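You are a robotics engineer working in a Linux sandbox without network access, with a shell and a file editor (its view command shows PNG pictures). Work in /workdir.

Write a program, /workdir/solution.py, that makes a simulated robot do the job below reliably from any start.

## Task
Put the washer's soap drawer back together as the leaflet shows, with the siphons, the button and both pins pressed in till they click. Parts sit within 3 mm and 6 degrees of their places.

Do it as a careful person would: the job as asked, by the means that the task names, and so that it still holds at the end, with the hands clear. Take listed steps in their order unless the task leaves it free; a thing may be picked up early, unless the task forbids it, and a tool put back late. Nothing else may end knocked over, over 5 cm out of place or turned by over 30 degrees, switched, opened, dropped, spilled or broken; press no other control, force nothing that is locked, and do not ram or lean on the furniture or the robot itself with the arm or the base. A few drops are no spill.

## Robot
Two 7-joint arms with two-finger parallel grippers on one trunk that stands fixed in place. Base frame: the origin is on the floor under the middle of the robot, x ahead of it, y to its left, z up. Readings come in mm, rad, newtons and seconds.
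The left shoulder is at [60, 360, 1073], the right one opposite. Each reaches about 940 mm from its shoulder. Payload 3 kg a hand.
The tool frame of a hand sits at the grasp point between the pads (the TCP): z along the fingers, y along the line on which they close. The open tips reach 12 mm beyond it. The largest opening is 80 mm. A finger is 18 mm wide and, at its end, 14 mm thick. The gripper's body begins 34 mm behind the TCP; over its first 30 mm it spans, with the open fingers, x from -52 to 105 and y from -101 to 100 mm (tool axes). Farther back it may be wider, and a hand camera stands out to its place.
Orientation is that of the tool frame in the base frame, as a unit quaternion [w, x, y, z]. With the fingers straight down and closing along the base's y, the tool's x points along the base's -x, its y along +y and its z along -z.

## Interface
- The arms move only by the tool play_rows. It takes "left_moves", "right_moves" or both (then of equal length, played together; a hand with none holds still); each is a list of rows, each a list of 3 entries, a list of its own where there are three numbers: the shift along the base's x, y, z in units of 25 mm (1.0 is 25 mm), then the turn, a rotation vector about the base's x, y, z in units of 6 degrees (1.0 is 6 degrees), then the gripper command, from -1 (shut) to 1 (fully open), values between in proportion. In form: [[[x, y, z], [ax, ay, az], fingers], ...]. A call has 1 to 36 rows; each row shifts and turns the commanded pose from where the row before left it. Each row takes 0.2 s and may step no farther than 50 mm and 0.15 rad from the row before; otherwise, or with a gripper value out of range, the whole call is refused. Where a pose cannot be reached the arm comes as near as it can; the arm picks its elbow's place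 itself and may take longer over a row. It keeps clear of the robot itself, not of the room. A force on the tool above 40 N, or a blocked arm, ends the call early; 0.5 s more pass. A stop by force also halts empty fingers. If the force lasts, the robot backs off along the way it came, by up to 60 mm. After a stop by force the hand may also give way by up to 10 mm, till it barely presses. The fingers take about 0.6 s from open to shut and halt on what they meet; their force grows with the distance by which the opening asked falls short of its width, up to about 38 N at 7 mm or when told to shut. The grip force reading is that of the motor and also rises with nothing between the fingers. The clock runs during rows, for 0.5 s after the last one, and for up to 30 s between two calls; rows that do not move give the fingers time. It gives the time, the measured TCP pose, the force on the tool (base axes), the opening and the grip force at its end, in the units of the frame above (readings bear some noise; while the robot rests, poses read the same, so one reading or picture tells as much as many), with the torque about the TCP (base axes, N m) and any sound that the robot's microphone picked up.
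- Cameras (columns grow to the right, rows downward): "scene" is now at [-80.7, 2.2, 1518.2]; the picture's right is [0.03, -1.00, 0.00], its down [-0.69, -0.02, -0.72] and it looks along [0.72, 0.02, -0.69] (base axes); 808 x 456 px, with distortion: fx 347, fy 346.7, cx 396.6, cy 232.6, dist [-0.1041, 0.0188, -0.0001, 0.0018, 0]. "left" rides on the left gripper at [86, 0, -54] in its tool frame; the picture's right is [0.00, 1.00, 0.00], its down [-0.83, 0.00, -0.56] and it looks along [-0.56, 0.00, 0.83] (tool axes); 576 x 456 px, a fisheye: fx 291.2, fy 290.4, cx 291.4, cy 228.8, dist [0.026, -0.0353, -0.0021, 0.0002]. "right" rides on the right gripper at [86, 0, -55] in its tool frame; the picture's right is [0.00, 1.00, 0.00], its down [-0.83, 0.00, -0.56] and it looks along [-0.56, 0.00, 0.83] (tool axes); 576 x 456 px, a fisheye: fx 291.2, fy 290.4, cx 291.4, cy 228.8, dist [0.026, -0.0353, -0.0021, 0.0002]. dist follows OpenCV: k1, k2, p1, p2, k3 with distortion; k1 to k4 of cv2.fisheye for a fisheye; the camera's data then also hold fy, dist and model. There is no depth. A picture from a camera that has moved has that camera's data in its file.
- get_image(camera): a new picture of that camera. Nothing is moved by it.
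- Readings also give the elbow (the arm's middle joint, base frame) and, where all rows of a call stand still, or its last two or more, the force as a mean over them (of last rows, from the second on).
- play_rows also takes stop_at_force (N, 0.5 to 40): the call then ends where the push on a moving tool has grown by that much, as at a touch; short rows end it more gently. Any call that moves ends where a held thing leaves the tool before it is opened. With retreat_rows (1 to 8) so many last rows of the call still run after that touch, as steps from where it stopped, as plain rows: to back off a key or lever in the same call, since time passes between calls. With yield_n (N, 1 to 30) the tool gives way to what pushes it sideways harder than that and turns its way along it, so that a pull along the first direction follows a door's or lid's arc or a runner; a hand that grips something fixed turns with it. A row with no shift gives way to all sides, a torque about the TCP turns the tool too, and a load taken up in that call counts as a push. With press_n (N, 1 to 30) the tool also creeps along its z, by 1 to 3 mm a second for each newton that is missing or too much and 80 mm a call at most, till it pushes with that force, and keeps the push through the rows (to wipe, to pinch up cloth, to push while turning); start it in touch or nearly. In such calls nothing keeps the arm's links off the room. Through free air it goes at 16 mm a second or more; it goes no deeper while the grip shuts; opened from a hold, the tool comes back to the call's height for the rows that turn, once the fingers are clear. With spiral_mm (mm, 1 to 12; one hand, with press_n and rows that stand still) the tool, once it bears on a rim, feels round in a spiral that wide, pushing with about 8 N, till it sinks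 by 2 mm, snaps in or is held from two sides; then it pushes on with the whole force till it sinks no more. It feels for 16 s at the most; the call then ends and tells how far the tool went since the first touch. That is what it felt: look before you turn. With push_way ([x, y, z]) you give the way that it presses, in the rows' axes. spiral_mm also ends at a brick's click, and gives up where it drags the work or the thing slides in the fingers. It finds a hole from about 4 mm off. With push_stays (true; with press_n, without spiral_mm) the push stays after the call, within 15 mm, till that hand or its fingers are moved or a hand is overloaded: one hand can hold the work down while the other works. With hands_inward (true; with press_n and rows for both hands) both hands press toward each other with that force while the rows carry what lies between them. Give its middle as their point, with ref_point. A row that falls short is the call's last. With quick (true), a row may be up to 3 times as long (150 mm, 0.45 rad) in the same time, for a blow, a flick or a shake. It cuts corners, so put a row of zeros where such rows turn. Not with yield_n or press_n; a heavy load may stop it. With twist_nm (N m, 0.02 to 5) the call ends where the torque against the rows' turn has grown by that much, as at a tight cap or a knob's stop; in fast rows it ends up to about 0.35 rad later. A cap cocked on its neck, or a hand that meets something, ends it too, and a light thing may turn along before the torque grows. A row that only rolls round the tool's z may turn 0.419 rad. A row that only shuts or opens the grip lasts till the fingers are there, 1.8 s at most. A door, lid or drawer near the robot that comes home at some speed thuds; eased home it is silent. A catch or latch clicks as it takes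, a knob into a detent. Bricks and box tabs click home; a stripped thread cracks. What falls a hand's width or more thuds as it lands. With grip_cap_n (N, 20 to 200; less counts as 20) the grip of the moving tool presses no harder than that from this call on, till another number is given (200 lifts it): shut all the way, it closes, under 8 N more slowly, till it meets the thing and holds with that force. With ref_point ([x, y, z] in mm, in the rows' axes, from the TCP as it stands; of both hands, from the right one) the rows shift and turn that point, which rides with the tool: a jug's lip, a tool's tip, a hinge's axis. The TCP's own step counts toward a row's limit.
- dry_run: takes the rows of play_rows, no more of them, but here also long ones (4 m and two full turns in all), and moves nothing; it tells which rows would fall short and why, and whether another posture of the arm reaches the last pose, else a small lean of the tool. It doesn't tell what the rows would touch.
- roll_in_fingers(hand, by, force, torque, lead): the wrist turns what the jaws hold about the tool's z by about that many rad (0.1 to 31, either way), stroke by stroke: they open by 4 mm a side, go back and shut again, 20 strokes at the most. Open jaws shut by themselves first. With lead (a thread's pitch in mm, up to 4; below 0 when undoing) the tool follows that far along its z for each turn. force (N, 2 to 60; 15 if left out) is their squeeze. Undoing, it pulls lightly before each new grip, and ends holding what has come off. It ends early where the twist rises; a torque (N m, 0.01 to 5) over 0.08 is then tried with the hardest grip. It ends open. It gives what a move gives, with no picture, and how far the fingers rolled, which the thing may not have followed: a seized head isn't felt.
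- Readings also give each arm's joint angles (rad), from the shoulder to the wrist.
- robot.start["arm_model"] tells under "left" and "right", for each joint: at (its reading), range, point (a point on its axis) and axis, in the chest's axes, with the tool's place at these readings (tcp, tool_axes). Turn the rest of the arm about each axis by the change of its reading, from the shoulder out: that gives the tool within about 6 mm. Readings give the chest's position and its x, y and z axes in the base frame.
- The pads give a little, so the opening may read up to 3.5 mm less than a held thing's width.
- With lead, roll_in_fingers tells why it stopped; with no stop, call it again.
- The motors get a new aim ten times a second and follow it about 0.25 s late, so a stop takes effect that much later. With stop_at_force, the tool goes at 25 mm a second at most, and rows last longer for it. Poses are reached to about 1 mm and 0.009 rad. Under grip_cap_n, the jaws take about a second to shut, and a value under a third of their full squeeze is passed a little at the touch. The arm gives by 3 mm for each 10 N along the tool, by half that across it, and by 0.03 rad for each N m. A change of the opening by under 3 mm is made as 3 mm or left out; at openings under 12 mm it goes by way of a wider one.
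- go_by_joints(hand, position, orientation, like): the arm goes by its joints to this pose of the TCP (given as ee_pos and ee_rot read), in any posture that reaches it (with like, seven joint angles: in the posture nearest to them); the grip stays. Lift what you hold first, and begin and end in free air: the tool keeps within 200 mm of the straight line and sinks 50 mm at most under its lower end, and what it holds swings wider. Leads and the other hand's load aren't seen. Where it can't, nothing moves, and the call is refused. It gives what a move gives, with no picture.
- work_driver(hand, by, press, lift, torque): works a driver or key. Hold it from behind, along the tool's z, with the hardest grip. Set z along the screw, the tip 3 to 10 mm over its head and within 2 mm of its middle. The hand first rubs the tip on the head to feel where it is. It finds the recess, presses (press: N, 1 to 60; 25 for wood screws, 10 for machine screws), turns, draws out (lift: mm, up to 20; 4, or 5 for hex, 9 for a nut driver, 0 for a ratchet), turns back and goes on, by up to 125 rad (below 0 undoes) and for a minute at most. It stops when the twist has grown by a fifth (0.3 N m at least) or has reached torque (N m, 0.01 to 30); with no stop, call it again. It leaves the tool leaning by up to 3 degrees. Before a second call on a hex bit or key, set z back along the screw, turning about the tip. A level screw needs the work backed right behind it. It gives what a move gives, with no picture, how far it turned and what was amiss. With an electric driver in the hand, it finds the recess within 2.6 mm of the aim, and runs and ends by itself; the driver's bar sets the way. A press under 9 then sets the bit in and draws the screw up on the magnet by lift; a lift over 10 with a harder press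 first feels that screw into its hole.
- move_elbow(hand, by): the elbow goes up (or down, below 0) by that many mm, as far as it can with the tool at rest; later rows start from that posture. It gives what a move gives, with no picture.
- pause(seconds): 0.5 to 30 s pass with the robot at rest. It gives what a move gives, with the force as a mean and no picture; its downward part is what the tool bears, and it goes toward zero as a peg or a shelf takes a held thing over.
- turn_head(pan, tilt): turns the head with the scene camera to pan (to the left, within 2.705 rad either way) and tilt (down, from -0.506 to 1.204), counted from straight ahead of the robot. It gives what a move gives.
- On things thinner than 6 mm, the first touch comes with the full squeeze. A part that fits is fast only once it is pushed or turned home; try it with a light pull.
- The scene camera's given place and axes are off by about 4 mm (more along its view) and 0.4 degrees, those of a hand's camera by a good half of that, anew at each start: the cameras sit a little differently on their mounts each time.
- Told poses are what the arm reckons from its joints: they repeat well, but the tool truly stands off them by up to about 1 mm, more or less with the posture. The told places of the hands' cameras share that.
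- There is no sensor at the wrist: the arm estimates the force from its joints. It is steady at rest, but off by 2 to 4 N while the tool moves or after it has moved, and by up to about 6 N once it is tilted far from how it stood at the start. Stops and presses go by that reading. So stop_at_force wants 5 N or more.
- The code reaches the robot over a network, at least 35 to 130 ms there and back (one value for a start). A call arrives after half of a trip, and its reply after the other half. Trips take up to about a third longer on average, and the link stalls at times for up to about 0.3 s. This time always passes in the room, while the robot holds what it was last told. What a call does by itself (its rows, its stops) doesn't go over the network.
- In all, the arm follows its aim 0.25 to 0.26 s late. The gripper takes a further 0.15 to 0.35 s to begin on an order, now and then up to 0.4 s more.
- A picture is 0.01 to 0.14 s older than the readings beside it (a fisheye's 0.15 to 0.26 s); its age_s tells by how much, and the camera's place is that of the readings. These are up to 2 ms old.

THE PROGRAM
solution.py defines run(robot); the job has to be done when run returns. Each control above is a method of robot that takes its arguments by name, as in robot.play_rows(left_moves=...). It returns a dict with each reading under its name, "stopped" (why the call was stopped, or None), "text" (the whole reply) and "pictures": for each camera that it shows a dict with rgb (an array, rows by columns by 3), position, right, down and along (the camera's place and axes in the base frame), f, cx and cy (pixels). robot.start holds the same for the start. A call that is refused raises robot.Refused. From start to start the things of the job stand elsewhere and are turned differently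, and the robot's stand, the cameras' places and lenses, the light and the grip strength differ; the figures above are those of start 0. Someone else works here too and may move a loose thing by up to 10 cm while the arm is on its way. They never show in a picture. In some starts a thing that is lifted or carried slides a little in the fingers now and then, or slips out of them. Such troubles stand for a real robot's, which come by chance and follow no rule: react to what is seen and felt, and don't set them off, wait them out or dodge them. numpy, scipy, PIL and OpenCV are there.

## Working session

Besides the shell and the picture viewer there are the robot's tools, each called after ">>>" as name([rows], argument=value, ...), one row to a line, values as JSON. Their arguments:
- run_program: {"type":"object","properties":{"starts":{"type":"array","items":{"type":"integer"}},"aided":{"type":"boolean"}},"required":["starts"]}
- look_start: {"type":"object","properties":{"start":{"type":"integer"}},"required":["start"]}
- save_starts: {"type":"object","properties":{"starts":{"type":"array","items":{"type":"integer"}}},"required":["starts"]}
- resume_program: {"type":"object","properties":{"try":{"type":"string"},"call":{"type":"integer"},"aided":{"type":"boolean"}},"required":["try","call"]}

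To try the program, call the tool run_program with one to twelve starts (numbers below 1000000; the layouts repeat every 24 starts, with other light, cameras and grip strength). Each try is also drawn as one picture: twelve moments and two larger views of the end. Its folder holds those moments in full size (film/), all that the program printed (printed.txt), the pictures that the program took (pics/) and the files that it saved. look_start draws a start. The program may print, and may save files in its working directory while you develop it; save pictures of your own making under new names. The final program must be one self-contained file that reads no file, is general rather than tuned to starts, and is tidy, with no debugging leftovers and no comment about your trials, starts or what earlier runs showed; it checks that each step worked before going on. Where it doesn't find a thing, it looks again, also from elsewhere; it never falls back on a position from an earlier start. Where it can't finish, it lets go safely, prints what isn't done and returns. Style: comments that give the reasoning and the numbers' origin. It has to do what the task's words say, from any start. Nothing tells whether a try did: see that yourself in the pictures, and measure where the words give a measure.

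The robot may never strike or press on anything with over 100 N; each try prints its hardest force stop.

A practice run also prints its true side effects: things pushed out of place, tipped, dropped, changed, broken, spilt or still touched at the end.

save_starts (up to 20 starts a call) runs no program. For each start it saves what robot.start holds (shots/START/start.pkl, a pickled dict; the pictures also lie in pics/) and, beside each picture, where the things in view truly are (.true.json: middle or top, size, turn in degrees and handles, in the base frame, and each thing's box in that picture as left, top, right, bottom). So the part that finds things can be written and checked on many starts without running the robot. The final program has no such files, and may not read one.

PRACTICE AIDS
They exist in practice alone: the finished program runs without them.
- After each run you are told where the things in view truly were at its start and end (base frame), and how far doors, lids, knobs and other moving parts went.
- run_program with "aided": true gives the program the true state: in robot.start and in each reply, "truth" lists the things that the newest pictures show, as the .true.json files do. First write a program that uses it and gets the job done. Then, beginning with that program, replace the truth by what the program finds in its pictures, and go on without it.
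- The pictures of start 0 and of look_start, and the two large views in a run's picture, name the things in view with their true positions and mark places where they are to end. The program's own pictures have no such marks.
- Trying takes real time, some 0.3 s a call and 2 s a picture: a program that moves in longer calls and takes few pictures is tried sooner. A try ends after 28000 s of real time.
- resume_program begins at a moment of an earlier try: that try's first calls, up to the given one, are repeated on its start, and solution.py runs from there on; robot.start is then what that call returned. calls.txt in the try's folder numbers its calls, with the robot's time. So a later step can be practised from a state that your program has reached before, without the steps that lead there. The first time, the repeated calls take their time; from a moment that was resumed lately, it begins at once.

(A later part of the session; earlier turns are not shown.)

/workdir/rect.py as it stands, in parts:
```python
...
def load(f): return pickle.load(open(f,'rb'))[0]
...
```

View /workdir/runs/037_start134/film.png

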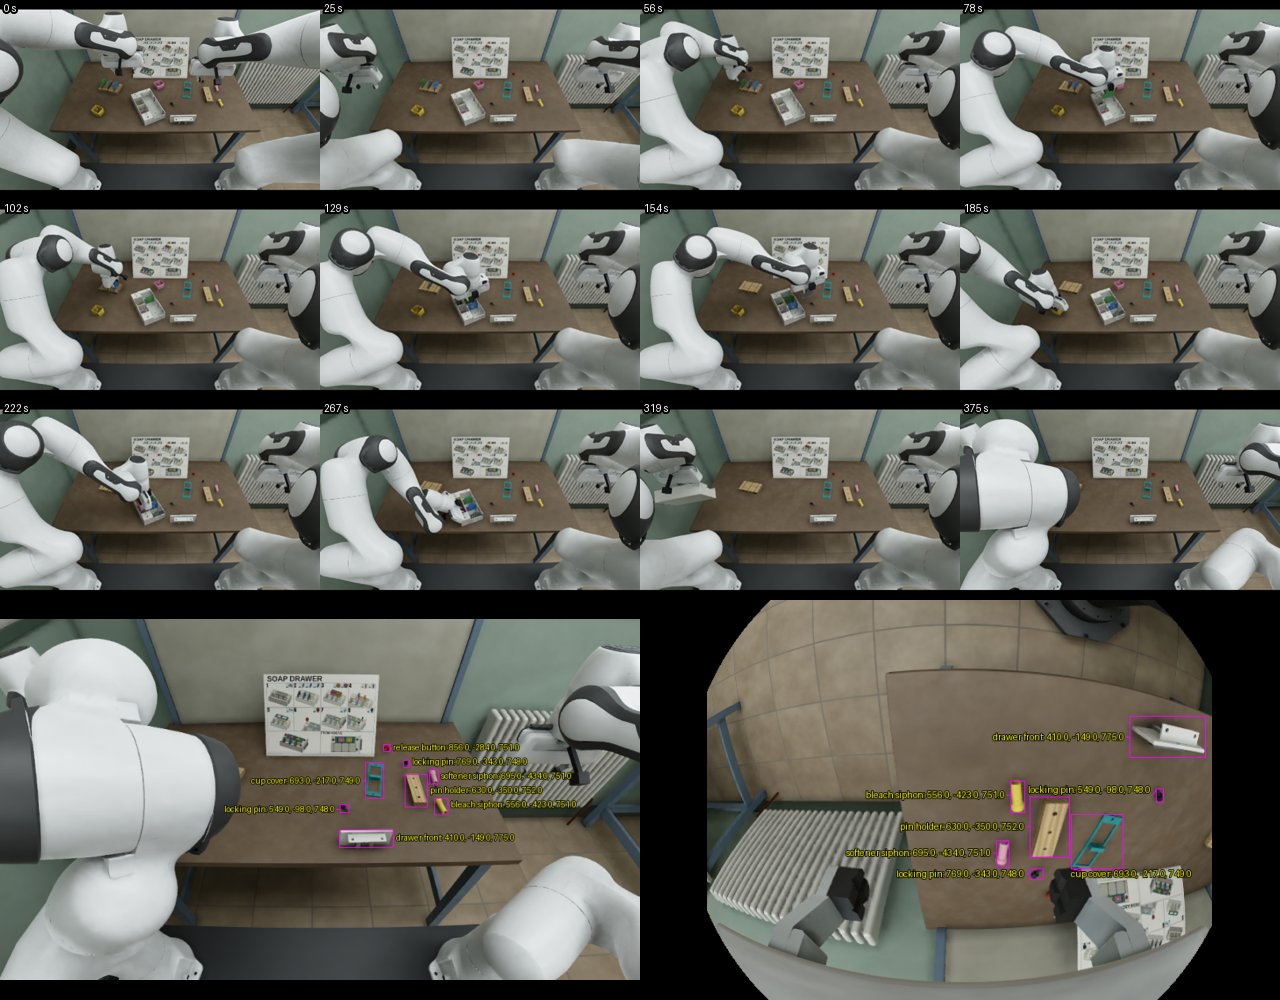

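```bash
cd /workdir && ls runs/037_start134 runs/037_start134/pics | head -80; sed -n 95,180p runs/037_start134/calls.txt | cut -c1-220
```

```text
runs/037_start134:
calls.txt
film
film.png
pics
printed.txt
solution.py

runs/037_start134/pics:
000_left.json
000_left.png
000_right.json
000_right.png
000_scene.json
000_scene.png
005_left.json
005_left.png
007_left.json
007_left.png
010_left.json
010_left.png
012_left.json
012_left.png
016_right.json
016_right.png
018_right.json
018_right.png
021_right.json
021_right.png
023_right.json
023_right.png
028_left.json
028_left.png
039_left.json
039_left.png
041_left.json
041_left.png
051_left.json
051_left.png
054_left.json
054_left.png
065_left.json
065_left.png
067_left.json
067_left.png
077_left.json
077_left.png
080_left.json
080_left.png
091_left.json
091_left.png
093_left.json
093_left.png
102_left.json
102_left.png
105_left.json
105_left.png
114_left.json
114_left.png
116_left.json
116_left.png
125_left.json
125_left.png
127_left.json
127_left.png
137_left.json
137_left.png
139_left.json
139_left.png
145_left.json
145_left.png
148_left.json
148_left.png
154_left.json
154_left.png
157_left.json
157_left.png
165_left.json
165_left.png
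174_left.json
95 190.5 s get_image
96 191.6 s play_rows
97 192.6 s play_rows
98 194.6 s play_rows
99 197.4 s play_rows
100 199.1 s play_rows
101 201.3 s play_rows
102 202.9 s play_rows
103 203.0 s get_image
104 206.5 s play_rows
105 206.6 s get_image
106 208.6 s play_rows
107 209.8 s play_rows
108 212.0 s play_rows
109 213.2 s play_rows
110 215.2 s play_rows
111 216.4 s play_rows
112 221.9 s play_rows
113 222.0 s get_image
114 223.8 s play_rows
115 223.9 s get_image
116 225.2 s play_rows
117 226.3 s play_rows
118 228.3 s play_rows
119 230.2 s play_rows
120 232.2 s play_rows
121 232.3 s get_image
122 237.0 s play_rows
123 237.1 s get_image
124 238.4 s play_rows
125 239.2 s play_rows
126 246.4 s play_rows
127 247.7 s play_rows
128 249.1 s play_rows
129 249.2 s get_image
130 252.0 s play_rows
131 252.2 s get_image
132 253.6 s play_rows
133 254.7 s play_rows
134 261.9 s play_rows
135 264.8 s play_rows
136 266.6 s play_rows
137 269.6 s play_rows
138 269.7 s get_image
139 271.2 s play_rows
140 272.2 s play_rows
141 279.4 s play_rows
142 282.2 s play_rows
143 284.1 s play_rows
144 285.9 s play_rows
145 287.5 s play_rows
146 287.6 s get_image
147 298.8 s play_rows
148 298.9 s get_image
149 303.6 s play_rows
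150 303.7 s get_image
151 308.3 s play_rows
152 308.4 s get_image
153 312.1 s play_rows
154 312.2 s get_image
155 319.1 s play_rows
156 321.7 s play_rows
157 321.8 s get_image
158 325.5 s play_rows
159 325.6 s get_image
160 333.0 s play_rows
161 333.1 s get_image
162 338.6 s play_rows
163 338.7 s get_image
164 344.9 s play_rows
165 350.9 s play_rows
166 351.0 s get_image
167 354.6 s play_rows
168 354.7 s get_image
169 365.7 s play_rows
170 365.8 s get_image
171 368.3 s play_rows
172 368.4 s get_image
173 375.0 s play_rows
```

```bash
cd /workdir && ls runs/037_start134/pics/*.png | sed 's/.*\///' | tr '\n' ' '; cat sv.py; ls runs/037_start134/film
```

```text
000_left.png 000_right.png 000_scene.png 005_left.png 007_left.png 010_left.png 012_left.png 016_right.png 018_right.png 021_right.png 023_right.png 028_left.png 039_left.png 041_left.png 051_left.png 054_left.png 065_left.png 067_left.png 077_left.png 080_left.png 091_left.png 093_left.png 102_left.png 105_left.png 114_left.png 116_left.png 125_left.png 127_left.png 137_left.png 139_left.png 145_left.png 148_left.png 154_left.png 157_left.png 165_left.png 174_left.png 177_left.png 179_left.png 181_left.png 183_left.png 187_left.png 189_left.png 191_left.png 194_left.png 197_right.png 199_right.png 202_right.png 204_right.png from dev import *
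# sv.py run scale cols n1 n2 ... : draw kept views
def kept(run,n):
    f=glob.glob(f'/workdir/runs/{run}*/v{int(n):03d}_*.pkl')[0]; p,tool,mount,op,white,items,others=pickle.load(open(f,'rb')); p['rgb']=cv2.imdecode(p['rgb'],1)
    v=View(p,tool,mount,op,white); v.label=os.path.basename(f)[:-4]; return v,items,others
if __name__=='__main__':
    ims=[]
    for n in sys.argv[4:]:
        run,n=n.split(':') if ':' in n else (sys.argv[1],n)
        v,items,others=kept(run,n.rstrip('rc')); ims.append(draw(v,[] if n[-1]=='r' else [(SHAPES[a],b) for a,b,c in items],float(sys.argv[2]),others,label=v.label,crop=n[-1]=='c'))
    tile(ims,int(sys.argv[3]),'tmp/a.png')
00_0s.png
01_25s.png
02_56s.png
03_78s.png
04_102s.png
05_129s.png
06_154s.png
07_185s.png
08_222s.png
09_267s.png
10_319s.png
11_375s.png
```

```bash
cd /workdir && cat src/d_arm.py; cat src/e_grips.py
```

```text
# ---------------------------------------------------------------------- arms

DOWN = np.diag([-1., 1, -1, 1])     # fingers down, the camera on the robot's side


class Trouble(Exception):
    """A step did not work out; the message says what was seen or felt."""


class Stuck(Exception):
    """No way is left to go on."""


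class Lost(Trouble):
    """The fingers no longer hold the part; place is where it was held last."""

    def __init__(self, name, place):
        super().__init__(f'the {name} slipped out of the fingers')
        self.name, self.place = name, place


def facing(x, y, z, way, back=0.):
    """A tool pose whose camera looks along the heading way, the fingers tilted back toward it."""
    return shift(x, y, z) @ turn(Z, way) @ turn(Y, back) @ DOWN


# reach: from the shoulder to the wrist, where joints 5 and 6 cross. axis: of joint 6. Joints are in rad.
Posture = namedtuple('Posture', 'reach q5 q6 q7 wrist axis')


def posture(side, poses):
    """The arm's posture with the elbow up at each of the tool's poses. side is 1 for the left
    arm, -1 for the right. The link lengths are those of the robot's arm model."""
    poses = np.reshape(poses, (-1, 4, 4))
    upper, lower, bend = np.hypot(316, 82.5), np.hypot(384, 82.5), np.arctan2(82.5, 384)
    z = poses[:, :3, 2]
    shoulder = np.array([60, 360 * side, 1073])
    flange = poses[:, :3, 3] - 207 * z - shoulder
    square = lambda v, to: unit(v - dot(v, to)[:, None] * to)
    link = square(flange, z)
    for _ in range(6):   # the 88 mm wrist link and the forearm depend on each other
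        wrist = flange - 88 * link
        reach = np.linalg.norm(wrist, axis=1)
        out, d = unit(wrist), np.clip(reach, 150, upper + lower - .01)
        up = square(Z, out)
        dip = bend + np.arccos((lower ** 2 + d ** 2 - upper ** 2) / (2 * lower * d))
        forearm = out * np.cos(dip)[:, None] - up * np.sin(dip)[:, None]
        link = unit(link + 2 * square(forearm, z))
    between = lambda a, b, axis: np.arctan2(dot(np.cross(a, b), axis), dot(a, b))
    elbow_axis, wrist_axis = np.cross(up, out), np.cross(link, z)
    q7 = -side * between(wrist_axis, poses[:, :3, 1], z)
    return Posture(reach, -side * between(elbow_axis, wrist_axis, forearm),
                   np.arctan2(dot(forearm, link), dot(forearm, z)), (q7 + 1.25 * np.pi) % (2 * np.pi) - 1.25 * np.pi,
                   shoulder + wrist, wrist_axis)


def within_reach(side, poses, spare=0.):
    """The arm stretches to 719 mm. The joint ranges are the arm model's less about 0.3 rad,
    since the arm picks its elbow's place itself."""
    reach, q5, q6, q7, *_ = posture(side, poses)
    return ((reach < 715 - spare) & (reach > 260) & (np.abs(q5) < 2.3) & (q6 > -.1) & (q6 < 2.7)
            & (q7 > -3.35) & (q7 < 1.8))


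def line(A, B, turns=0, step=45., twist=8.):
    """Poses from A to B: the fingers swing the short way while the tool rolls about them."""
    tilt = swing(A[:3, 2], B[:3, 2])
    roll = heading((inverse(turn(tilt, 1.) @ A) @ B)[:3, 0]) + 360 * turns
    n = int(np.ceil(max(1, apart(A, B) / step, np.hypot(np.linalg.norm(tilt), roll) / twist)))
    s = np.linspace(0, 1, n + 1)[:, None]
    poses = np.tile(np.eye(4), (n + 1, 1, 1))
    poses[:, :3, :3] = (Rotation.from_rotvec(s * np.radians(tilt)) * Rotation.from_matrix(A[:3, :3])
                        * Rotation.from_rotvec(s * np.radians(roll) * Z)).as_matrix()
    poses[:, :3, 3] = A[:3, 3] + s * (B - A)[:3, 3]
    return poses


class Arm:
    def __init__(self, robot, readings, name):
        self.robot, self.readings, self.name = robot, readings, name
        self.side = 1 if name == 'left' else -1
        self.aim, self.asked = self.pose, 80.   # the commanded pose and opening
        self.white = np.array([0, 0, 4.7])
        self.mount = None
        self.load = None
        self.snapped = False   # a catch was heard since this was last cleared

    def calibrate(self, picture):
        """The camera sits a few mm off its told place. The finger pads in its picture show by
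        how much, and right where it matters."""
        told = shift(*picture['position'])
        told[:3, :3] = Rotation.from_matrix(np.array([picture[k] for k in ('right', 'down', 'along')]).T).as_matrix()
        self.mount = inverse(self.pose) @ told
        result = fit([self.view(picture)], pad_shape(self.reading('opening')), self.pose, free=FIXED,
                     reach=7, mount_free=(3, 3, 4, .05, .05, .3))
        self.mount = self.mount @ result.mount

    def reading(self, what):
        return self.readings[self.name + '_' + what]

    @property
    def pose(self):
        T = shift(*self.reading('ee_pos'))
        T[:3, :3] = Rotation.from_quat(np.roll(self.reading('ee_rot'), -1)).as_matrix()
        return T

    def play(self, poses, **options):
        """Run from the commanded pose through these poses, a row each. Returns the last reply."""
        for i in range(0, len(poses), 36):
            path = np.array([self.aim, *poses[i:i + 36]])
            turns = Rotation.from_matrix(path[1:, :3, :3] @ path[:-1, :3, :3].transpose(0, 2, 1)).as_rotvec()
            rows = [[(s / 25).tolist(), (np.degrees(t) / 6).tolist(), self.asked / 40 - 1]
                    for s, t in zip(np.diff(path[:, :3, 3], axis=0), turns)]
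            reply = self.robot.play_rows(**{self.name + '_moves': rows}, **options)
            self.readings.update(reply)
            self.aim = path[-1]
            self.snapped |= 'snap' in reply['text']
            if reply['stopped']:   # the reply says where that leaves the commanded pose
                self.aim = self.pose
                if "row's line" in reply['text']:
                    fine = np.vstack([line(A, B, step=.1) for A, B in zip(path, path[1:])])
                    self.aim = min(fine, key=lambda T: apart(T, self.aim))
                break
        self.check_grip(reply)
        return reply

    def check_grip(self, reply):
        if self.load and ('left the tool' in reply['text'] or self.reading('opening') < .5 * self.load.grip.width):
            (name, grip, pose), self.load = self.load, None
            lost = Lost(name, apply(self.pose @ pose, SHAPES[name].middle))
            self.fingers(grip.opening)   # or they would drag what is left between them
            self.move(drawn_back(self.aim, 40), step=10)
            raise lost

    def way(self, A, B, **pace):
        """The line from A to B that keeps the last joint farthest inside its range."""
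        best = None
        for turns in (0, -1, 1):
            poses = line(A, B, turns, **pace)
            q7 = np.unwrap(posture(self.side, poses).q7)
            excess = max(0, q7[1:].max() - 2.05, -3.62 - q7[1:].min())
            if best is None or excess < best[0] - .05:
                best = excess, poses[1:]
            if not excess:
                break
        return best[1]

    def move(self, *goals, step=45., twist=8., rest=0, **options):
        poses, here = [], self.aim
        for goal in goals:
            poses += list(self.way(here, goal, step=step, twist=twist))
            here = goal
        return self.play(poses + [here] * rest, **options)

    def feel(self, goal, step=2., force=7.):
        """Go straight to the goal in short rows unless the tool meets something; True if it did not.
        A stop comes 0.25 s late, which at 2 mm a row adds 2.5 mm, or 8 N."""
        reply = self.move(goal, step=step, twist=1.5, stop_at_force=force)
        return not reply['stopped'] and 'leant on' not in reply['text']

    def sync(self, share=1.):
        """Long moves leave the tool a mm or so off its aim. At rest in free air, count on from
        where it is. Each landing scatters by 0.4 mm, so fine work takes only a share of the error."""
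        self.aim = self.aim @ nudge(share * offset(inverse(self.aim) @ self.pose))

    def unwind(self):
        """With the upper arm near upright, joints 1 and 3 can wind against each other till one is
        at its end. Straight ahead of the shoulder they can turn back with the tool almost at rest."""
        pose = facing(520, 360 * self.side, 1060, 0)
        self.move(up(self.aim, max(0, 1000 - self.aim[2, 3])), pose, rest=1)
        orientation = np.roll(Rotation.from_matrix(pose[:3, :3]).as_quat(), 1)
        with contextlib.suppress(self.robot.Refused):   # the arm is of use as it stands, too
            self.readings.update(self.robot.go_by_joints(
                hand=self.name, position=pose[:3, 3].tolist(), orientation=orientation.tolist(),
                like=[0, -.1, 0, 2.25, 0, 1, 0]))
        self.sync()

    def fingers(self, opening, rows=3):
        self.asked = float(np.clip(opening, 0, 80))
        self.play([self.aim] * rows)
        return self.reading('opening')

    def view(self, picture):
        return View(picture, self.pose, self.mount, self.reading('opening'), self.white)

    def look(self):
        return self.view(self.robot.get_image(camera=self.name)['pictures'][self.name])

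    def balance(self, views):
        """Take the camera's colour cast from the bench, which fills most of these views' middle."""
        grid = np.array(list(itertools.product(range(560, 860, 10), range(-350, 351, 10), [BENCH])))
        log = np.log(np.vstack([v.sample(v.rgb, v.project(grid)[None])[0][v.sees(grid)] for v in views]) + 4)
        tones = np.c_[log[:, [0, 2]] - log[:, 1:2], log.mean(1)]
        usual = np.linalg.norm(tones[:, :2] - np.median(tones[:, :2], 0), axis=1) < .1
        self.white[:] = np.median(tones[usual], 0) - np.r_[BENCH_CHROMA, 0]
        for view in views:
            view.maps.clear()


# ----------------------------------------------------------- grips and places

# pose: the tool in the held part's frame. entry: the same before the fingers close; it may be a
# little askew, for the pads turn a light part square. width: of the part between the pads.
# opening: on the way in. use: 'seat' fits the part, 'pass' offers it to the other hand, 'move'
# only carries it over the bench, 'pinch' takes it from wherever it fell.
Grip = namedtuple('Grip', 'pose entry width opening use lean')
LEANS = (0, 10, -10, 20, -20, 30, -30, 25, -25, 40, -40)   # a leaning hand reaches farther


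def grips(use, x, y, tips, way, width, clear, leans=(0,), skews=(), frame=np.eye(4), flips=(0, 180)):
    """Grips from above with the finger tips at this height, the plainest first. The hand leans
    about the line it closes on. clear is the room for each finger; skews are rotation vectors."""
    found = []
    for skew, lean, flip in itertools.product([np.zeros(3), *skews, *-np.array(skews)], leans, flips):
        height = tips + 12 * np.cos(np.radians(lean)) + 9 * abs(np.sin(np.radians(lean)))
        pose = frame @ facing(x, y, height, way + flip, lean)
        entry = frame @ shift(x, y, height) @ turn(Z, way) @ turn(skew, 1.) @ turn(Z, flip) @ turn(Y, lean) @ DOWN
        found.append((abs(lean) + 2 * np.linalg.norm(skew),
                      Grip(pose, entry, width, min(80, width + 2 * clear + .4 * abs(skew[2])), use, lean)))
    return [grip for _, grip in sorted(found, key=lambda f: f[0])]


def plate_grips(name):
    """The tab by its edges, which centres the plate in the pads' grooves. The finger tips have
    to stay above the body's rim."""
    return grips('seat', 0, 0, 52.5, 0, 2 * SHAPES[name].boxes[1, 1, 1], 7, skews=(3 * X, 4 * Y))


def cup_grips():
    """The bays leave no room round a cup, so it is set in by its stem."""
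    return (grips('seat', 0, 0, 26, 90, 10, 6) + grips('move', 0, 0, 24, 0, 50, 7, LEANS[:7])
            + grips('move', 0, 0, 24, 90, 62, 7, LEANS[:7]))


def peg_grips(name, shank_at):
    """A lying peg is lifted by its shank, the head away from the camera, and the other hand
    takes the head end on, its tips 3 mm short of the head's underside."""
    shape = SHAPES[name]
    (_, r), _, (_, length) = shape.boxes[0]
    (_, R), _, (_, top) = shape.boxes[1]
    lying = inverse(shape.rests[0])
    return (grips('seat', 0, 0, length + 3.2, 0, 2 * R, 7)
            + grips('pass', shank_at - top / 2, 0, 1.5, 0, 2 * r, 8, (0,), [12 * Z], lying, flips=[0])
            + grips('move', 0, 0, 1.5, 90, top, 6, LEANS, [12 * Z], lying)
            + grips('move', length / 2, 0, 1.5, 0, 2 * R, 6, LEANS, [25 * Z], lying)
            + grips('move', shank_at - top / 2, 0, 1.5, 0, 2 * r, 8, LEANS, [12 * Z], lying))


GRIPS = {
    'body': (grips('move', 5, 39, 32, 0, 58, 8, LEANS[:7]) + grips('move', 15, 11.5, 38, 0, 3, 9, LEANS[:3])
             + grips('move', 2, 34, 38, 90, 4, 9, LEANS[:7])),
    'divider': plate_grips('divider'),
    'gate': plate_grips('gate'),
    'strainer': plate_grips('strainer'),
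    'bleach cup': cup_grips(),
    'softener cup': cup_grips(),
    'bleach siphon': peg_grips('bleach siphon', 24),
    'softener siphon': peg_grips('softener siphon', 24),
    'cover': (grips('seat', 0, 0, 7, 90, 12, 8, LEANS[:5], [3 * X]) + grips('move', 0, 0, 5, 0, 40, 7, LEANS[:7])),
    'button': peg_grips('button', 4.5),
    'front': grips('seat', 6.9, 0, 59.5, 90, 8, 8, LEANS[:7], [4 * X]),   # as deep as its flange allows
    'first pin': peg_grips('first pin', 8),
    'second pin': peg_grips('second pin', 8),
}


def pinches(shape, T):
    """Grips for a part that lies anyhow at T, on any two opposite faces, the firmest first."""
    points, normals, area = surface(shape, 4000)
    lines = [Z, *(turn(Z, t)[:3, 1] for t in range(0, 180, 15 if shape.kind == 'peg' else 90))]
    found = []
    for y, lean in itertools.product([y for y in lines if abs(y @ T[2, :3]) < .6], range(-45, 46, 15)):
        down = unit(y * (y @ T[2, :3]) - T[2, :3])
        frame = np.eye(4)
        frame[:3, :3] = turn(y, lean)[:3, :3] @ np.array([np.cross(y, down), y, down]).T
        p, square = points @ frame[:3, :3], normals @ y
        for x in p[:, 0].mean() + np.arange(-5, 6) * min(shape.radius / 5, 8):
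            strip = np.abs(p[:, 0] - x) < 9
            if strip.sum() < 20:
                continue
            # The palm lies 46 mm behind the finger tips, and the pads are 17 mm long.
            first, last = p[strip, 2].min() + 2, min(p[strip, 2].max() - .1, p[:, 2].min() + 43)
            for tips in np.linspace(first, last, max(0, min(7, int((last - first) / 3 + 2)))):
                passed = strip & (p[:, 2] < tips)
                lo, hi = p[passed, 1].min(), p[passed, 1].max()
                faces = [p[passed & (p[:, 2] > tips - 17) & (square * side > .97) & (np.abs(p[:, 1] - at) < 1)]
                         for side, at in ((-1, lo), (1, hi))]
                touch = min(map(len, faces)) * area
                if touch < 12 or hi - lo > 75 or np.linalg.norm((faces[0].mean(0) - faces[1].mean(0))[::2]) > 4:
                    continue
                at = np.vstack(faces).mean(0)
                cost = (np.linalg.norm(at - p.mean(0)) / 6 + abs(at[0] - x) / 3 + abs(lean) / 30 + 4 * abs(y @ T[2, :3])
                        - min(touch, 60) / 20 - min(tips - at[2], 6) + max(0, hi - lo - 68) / 3)
                for flip, clear in itertools.product((0, 180), (6, 3)):
                    pose = frame @ shift(x, (lo + hi) / 2, tips - 12) @ turn(Z, flip)
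                    found.append((cost - clear / 2,
                                  Grip(pose, pose, hi - lo, min(80, hi - lo + 2 * clear), 'pinch', lean)))
    return [grip for _, grip in sorted(found, key=lambda f: f[0])]


# poses: the ways the part may sit, in the body's frame. entry: how far above its place it first
# meets something. clicks: it has to be pressed home.
Seat = namedtuple('Seat', 'poses entry clicks')


def seat(x, y, z, turns, entry, clicks=False):
    return Seat([shift(x, y, z) @ turn(Z, t) for t in turns], entry, clicks)


# In the leaflet's order. A round part's turns are those that leave room for the fingers.
SEATS = {
    'divider': seat(GROOVES[0], -27.5, 4, (0, 180), 51),
    'gate': seat(GROOVES[1], -27.5, 4, (0, 180), 51),
    'strainer': seat(GROOVES[2], -27.5, 4, (0, 180), 51),
    'bleach cup': seat(36, 39, 4, (0, 180), 51),
    'softener cup': seat(-32, 39, 4, (0, 180), 51),
    'bleach siphon': seat(36, 39, 14, (90, 270), 29, True),
    'softener siphon': seat(-32, 39, 14, (90, 270), 29, True),
    'cover': seat(2, 39, RIM, (0, 180), 9),
    'button': seat(-98.5, 39, RIM - 16, (0, 180), 16, True),
    'front': seat(120.5, 0, 0, (0,), 50),
    'first pin': seat(105, 42, 39.5, (0, 180), 18.5, True),
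    'second pin': seat(105, -42, 39.5, (0, 180), 18.5, True),
}


def skin(boxes, step=7):
    """Points all over the faces of these boxes."""
    points = []
    for box in boxes:
        axes = [np.linspace(lo, hi, int(np.ceil((hi - lo) / step)) + 1) for lo, hi in box]
        grid = np.array(np.meshgrid(*axes)).reshape(3, -1).T
        points.append(grid[(grid[..., None] == box).any((1, 2))])
    return np.vstack(points)


@functools.lru_cache(None)
def hand_skin(opening):
    boxes = hand_boxes(opening)
    return np.vstack([skin(boxes[:6], 7), skin(boxes[6:-1], 12), skin(boxes[-1:], 30)])


def wrist_skin(side, poses):
    """For each tool pose, points on the underside of the wrist joint's housing, a drum some 110 mm
    across that stands out to one side. Behind a hand that leans outward it hangs low."""
    flat = np.array([p for p in itertools.product(range(-56, 57, 14), repeat=2) if np.hypot(*p) < 60])
    bowl = np.c_[flat, -np.sqrt(60 ** 2 - dot(flat, flat))]
    joint = posture(side, poses)
    return np.hstack([(joint.wrist + mm * joint.axis)[:, None] + bowl for mm in (-10, 40, 90)])


def hands_clear(given, taken, tool):
    """True if a hand at the pose tool in the other's frame can come in and shut, and the other open."""
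    boxes = np.vstack([hand_boxes(given.width), hand_boxes(min(80, given.width + 20))[:6]]) + [-2, 2]
    for back, opening in ((0, taken.width), (0, taken.opening), (20, taken.opening), (45, taken.opening)):
        points = apply(drawn_back(tool, back), hand_skin(round(opening)))[:, None]
        if ((points > boxes[..., 0]) & (points < boxes[..., 1])).all(-1).any():
            return False
    return True


class Terrain:
    """A height map of the bench and the things (boxes, pose) on it, grown by a margin. What is
    free on it can also be reached from straight above."""
    CELL, CORNER, SIZE = 2., np.array([100, -900]), (600, 900)

    def __init__(self, things, margin=4):
        tiles = []
        for boxes, pose in things:
            for box in boxes:   # in slices, which follow a leaning thing
                levels = np.linspace(*box[2], int(np.ptp(box[2]) * np.hypot(*pose[:2, 2]) / 5) + 2)
                tiles += [apply(pose, corners([*box[:2], z])) for z in zip(levels, levels[1:])]
        self.height = np.full(self.SIZE, BENCH, np.float32)
        for tile in sorted(tiles, key=lambda t: t[:, 2].max()):
            hull = cv2.convexHull(self.cells(tile)[:, ::-1].copy())
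            cv2.fillConvexPoly(self.height, hull, tile[:, 2].max() + min(margin - 2, 3))
        size = 2 * round(margin / self.CELL) + 1
        self.height = cv2.dilate(self.height, cv2.getStructuringElement(cv2.MORPH_ELLIPSE, (size, size)))

    def cells(self, points):
        return np.clip((points[..., :2] - self.CORNER) / self.CELL + .5, 0, np.subtract(self.SIZE, 1)).astype(np.int32)

    def above(self, points):
        cells = self.cells(points)
        return points[..., 2] - self.height[cells[..., 0], cells[..., 1]]

    def gap(self, poses, points):
        """For each pose the least height of the points above the map."""
        gaps = [np.zeros(0)]
        for i in range(0, len(poses), 200):
            T = np.asarray(poses[i:i + 200], np.float32)
            gaps.append(self.above(points.astype(np.float32) @ T[:, :3, :3].transpose(0, 2, 1)
                                   + T[:, None, :3, 3]).min(1))
        return np.concatenate(gaps)
```

```bash
cd /workdir && python - <<'E'
import cv2, json, numpy as np
ims=[]
for n in ['114','116','125','127','137','139','145','148','154','157','165','174']:
    im=cv2.imread(f'runs/037_start134/pics/{n}_left.png')
    j=json.load(open(f'runs/037_start134/pics/{n}_left.json'))
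    print(n,{k:(np.round(v,2).tolist() if k in('position','along') else v) for k,v in j.items() if k in('position','along','t','time')})
    cv2.putText(im,n,(10,30),0,1,(0,255,255),2)
    ims.append(im)
cv2.imwrite('tmp/a.png',np.vstack([np.hstack(ims[i:i+3]) for i in range(0,12,3)]))
E
```

```text
114 {'position': [501.7, 193.1, 913.0], 'along': [0.25, -0.51, -0.82]}
116 {'position': [501.8, 193.6, 897.0], 'along': [0.25, -0.5, -0.83]}
125 {'position': [503.0, 193.4, 883.4], 'along': [0.24, -0.51, -0.83]}
127 {'position': [792.4, 36.0, 882.5], 'along': [-0.47, -0.3, -0.83]}
137 {'position': [441.7, 162.9, 913.7], 'along': [0.24, -0.5, -0.83]}
139 {'position': [440.7, 163.2, 897.1], 'along': [0.25, -0.5, -0.83]}
145 {'position': [441.2, 164.2, 897.5], 'along': [0.25, -0.5, -0.83]}
148 {'position': [432.5, 187.1, 849.5], 'along': [0.37, -0.79, -0.48]}
154 {'position': [434.0, 187.7, 850.8], 'along': [0.36, -0.8, -0.49]}
157 {'position': [430.4, 189.9, 825.9], 'along': [0.4, -0.88, -0.27]}
165 {'position': [430.2, 190.3, 826.6], 'along': [0.4, -0.88, -0.28]}
174 {'position': [431.5, 192.5, 818.1], 'along': [0.38, -0.88, -0.28]}
```

View /workdir/tmp/a.png

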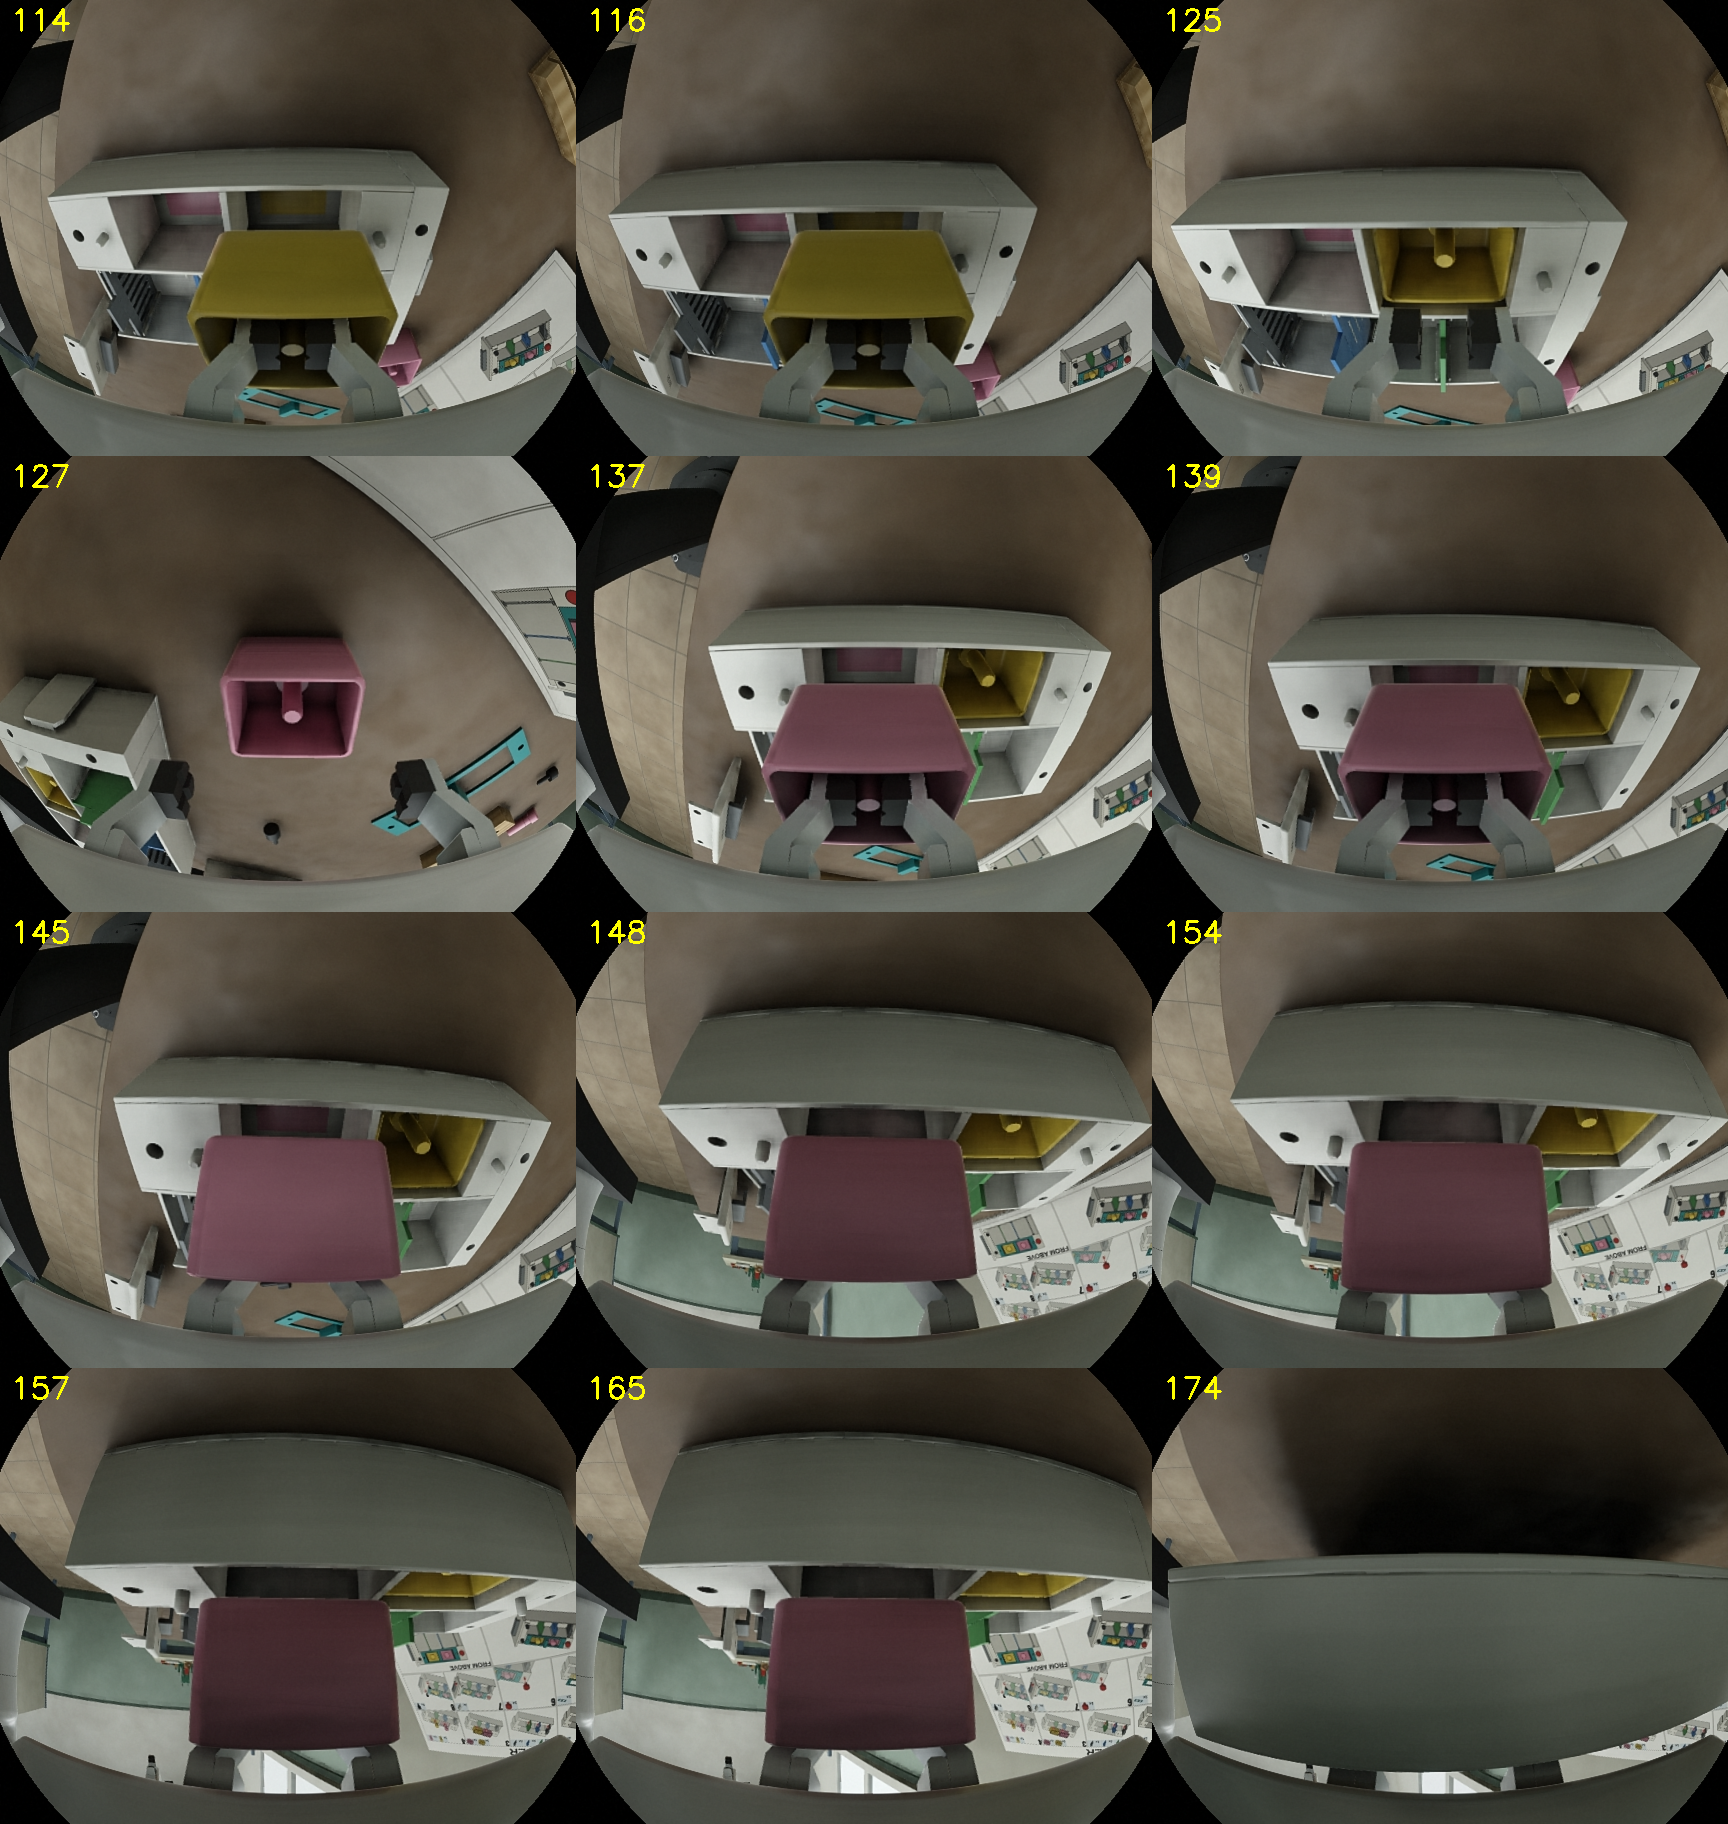

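```bash
cd /workdir && grep -n -A22 "way softener cup" runs/036_start114/log.txt | cut -c1-230 | head -60; cat x_common.py | head -120
```

```text
import os, pickle, traceback
np.set_printoptions(precision=1,suppress=True,linewidth=200)
LOG=open('log.txt','w'); COUNT=[0,0]
def log(*a): print(f'[{COUNT[0]}]',*a,file=LOG,flush=True)
def extra(r): return ' | '.join(l for l in r['text'].replace('the force on the tool changed by as much as was asked; the commanded pose now lies on the row\'s line, as far along as the tool got','felt').split('\n') if not l.startswith(('stops so far','t:','left_','right_','chest','head','left joints','right joints')))[:330]
LAST={}; TRUE={}; HELD=[None]; RID=set()
TN={'body':'soap drawer body','front':'drawer front','cover':'cup cover','divider':'prewash divider','gate':'gel gate','button':'release button','first pin':'locking pin','second pin':'locking pin'}
class Counting:
    def __init__(s,robot): s.robot=robot; s.start=robot.start; s.Refused=robot.Refused
    def __getattr__(s,what):
        def f(**a):
            COUNT[0]+=1; r=getattr(s.robot,what)(**a); e=extra(r)
            if what!="get_image" and (r['stopped'] or e.strip()): log('   >>',e)
            for k in {t['name'] for t in r.get('truth') or []}: LAST[k]=[t for t in r['truth'] if t['name']==k]
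            for t in r.get('truth') or []:
                k=t['name']; c=np.array(t['centre']); old=TRUE.setdefault(k,[]); d=[np.linalg.norm(o-c) for o in old]
                if d and min(d)>4 and k!='locking pin' and k!=HELD[0]: k not in RID and log('   TRUTH moved',k,old[int(np.argmin(d))],'->',c,t['yaw'],t['tilt'])
                if k=='locking pin' and len(old)<2 and not(d and min(d)<4) or not d: old.append(c)
                else: old[int(np.argmin(d))]=c
            return r
        return f
def keep(tag,view,items,others=()):
    COUNT[1]+=1; n=f'v{COUNT[1]:03d}_{tag.replace(" ","")}'; p=dict(view.picture)
    p['rgb']=cv2.imencode('.png',np.ascontiguousarray(p['rgb']))[1]
    pickle.dump((p,view.tool,inverse(view.tool)@view.pose,view.opening,view.white,items,others),open(n+'.pkl','wb')); return n[:4]
def note(what,*a):
    if what=='grasp': HELD[0]=TN.get(a[0],a[0])
    if what=='travel':
        if a[3]>2 or a[4]>.8 or abs(a[5].reading('joint angles')[2])>.7: log(what,a[0],a[1],f'{a[3]:.1f} {a[4]:.1f}',np.array(a[5].reading('joint angles')))
    elif what=='found': log(what,a[0],f'{a[1]:.2f}',None if a[2] is None else a[2][:3,3]) if a[1]<.5 else None
    elif what=='locate': log(what,a[0],keep(a[0],a[1],[(a[0],a[2].pose,a[3])],a[4]),f'{a[2].share:.2f} {a[2].rough:.2f}/{a[2].count}',offset(inverse(a[3])@a[2].pose))
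    elif what=='load': log(what,a[0],keep('load'+a[0],a[1],[(a[0],a[2].pose,a[3])]),f'{a[2].share:.2f}/{a[2].count}',offset(inverse(a[4])@a[2].pose@inverse(a[3])@a[4]),a[1].opening)
    elif what in('down','press'): log(what,offset(inverse(a[1])@a[0].pose)*[1,1,-1,1,1,1],'F',np.array(a[0].reading('wrist_force')),a[0].reading('opening'))
    elif what=='tilt': log(what,a[0],keep('tilt'+a[0],a[1],[(a[0],a[2].pose,a[3])]),f'{a[2].share:.2f}/{a[2].count}',offset(inverse(a[4])@a[2].pose@inverse(a[3])@a[4]))
    elif what=='way': g=a[1].grip; log(what,a[0],a[1].arm.name,g.use,f'w{g.width:.0f} o{g.opening:.0f} lean{g.lean}',g.pose[:3,3],g.pose[:3,2]) if g.use=='pinch' or g.lean else 0
    elif what=='again':
        n,f,views,job,place=a; ks=[keep('again'+n,v,[(n,f.pose,None)] if f.score else [],job.walls(n)) for v in views]; tr=LAST.get(TN.get(n,n))
        pickle.dump((n,f.score,f.pose,dict(job.at),dict(job.seated),job.area,place,tr,ks),open(f'again_{ks[0]}.pkl','wb'))
        log('AGAIN',n,ks[0],f'{f.score:.2f}',*((apply(f.pose,SHAPES[n].middle),'tilt',round(angle(f.pose[:3,2],Z)),'in body',apply(inverse(job.at['body'])@f.pose,SHAPES[n].middle)) if f.score else ()),'true',[(np.array(t['centre']),t['tilt']) for t in tr or []])
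    elif what=='seated':
        n,arm,job=a; RID.add(TN.get(n,n)) if 'pin' not in n else 0
        log('SEATED',n,'true',[(apply(inverse(job.at['body']),t['centre']),t['tilt']) for t in LAST.get(TN.get(n,n),[])])
    elif what=='inspect':
        job,V=a; [keep('end',v,[]) for v in V]; pickle.dump((job.at,job.seated),open('end.pkl','wb'))
        log('INSPECT',*[f'{n}:{f.rough:.2f}/{f.count}' if (f:=sunk_at(V,SHAPES[n],job.pose(n),job.walls(n))) else n+':NONE' for n in job.seated])
    elif what=='miss': log(what,a[0]) if 2<np.abs(a[0]).max()<8 else None
    elif what=='touch': log(what,offset(inverse(a[2])@a[1]))
    else: log(what,*a)
def checkpoint(job,tag):
    pickle.dump((COUNT[0],job.at,job.seated,job.area,[(a.mount,a.white,a.asked,a.aim) for a in job.arms]),open(f'cp_{tag.replace(" ","")}.pkl','wb')); log('== checkpoint',tag)
def inject(names,seed):
    "dev only: open the fingers once per named part at a random moment of its carry"
    rng=np.random.default_rng(seed); todo={n:1/rng.choice([12,45]) for n in names}; play=Arm.play; log('TO DROP',todo)
    def dropping(arm,poses,**o):
        if arm.load and arm.load.name in todo and not arm.busy() and len(poses) and apart(poses[-1],arm.aim)>3:
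            k=rng.geometric(todo[arm.load.name])
            if k<=len(poses):
                del todo[arm.load.name]; (name,g,pose)=arm.load
                if k>1: play(arm,poses[:k-1],**o)
                arm.load=None; arm.asked=min(80,g.width+12); play(arm,(list(poses[k-1:])+[poses[-1]]*3)[:3],**o)
                place=apply(arm.pose@pose,SHAPES[name].middle); log('INJECT drop',name,place); arm.move(drawn_back(arm.aim,40),step=10); raise Lost(name,place)
        return play(arm,poses,**o)
    Arm.play=dropping
```

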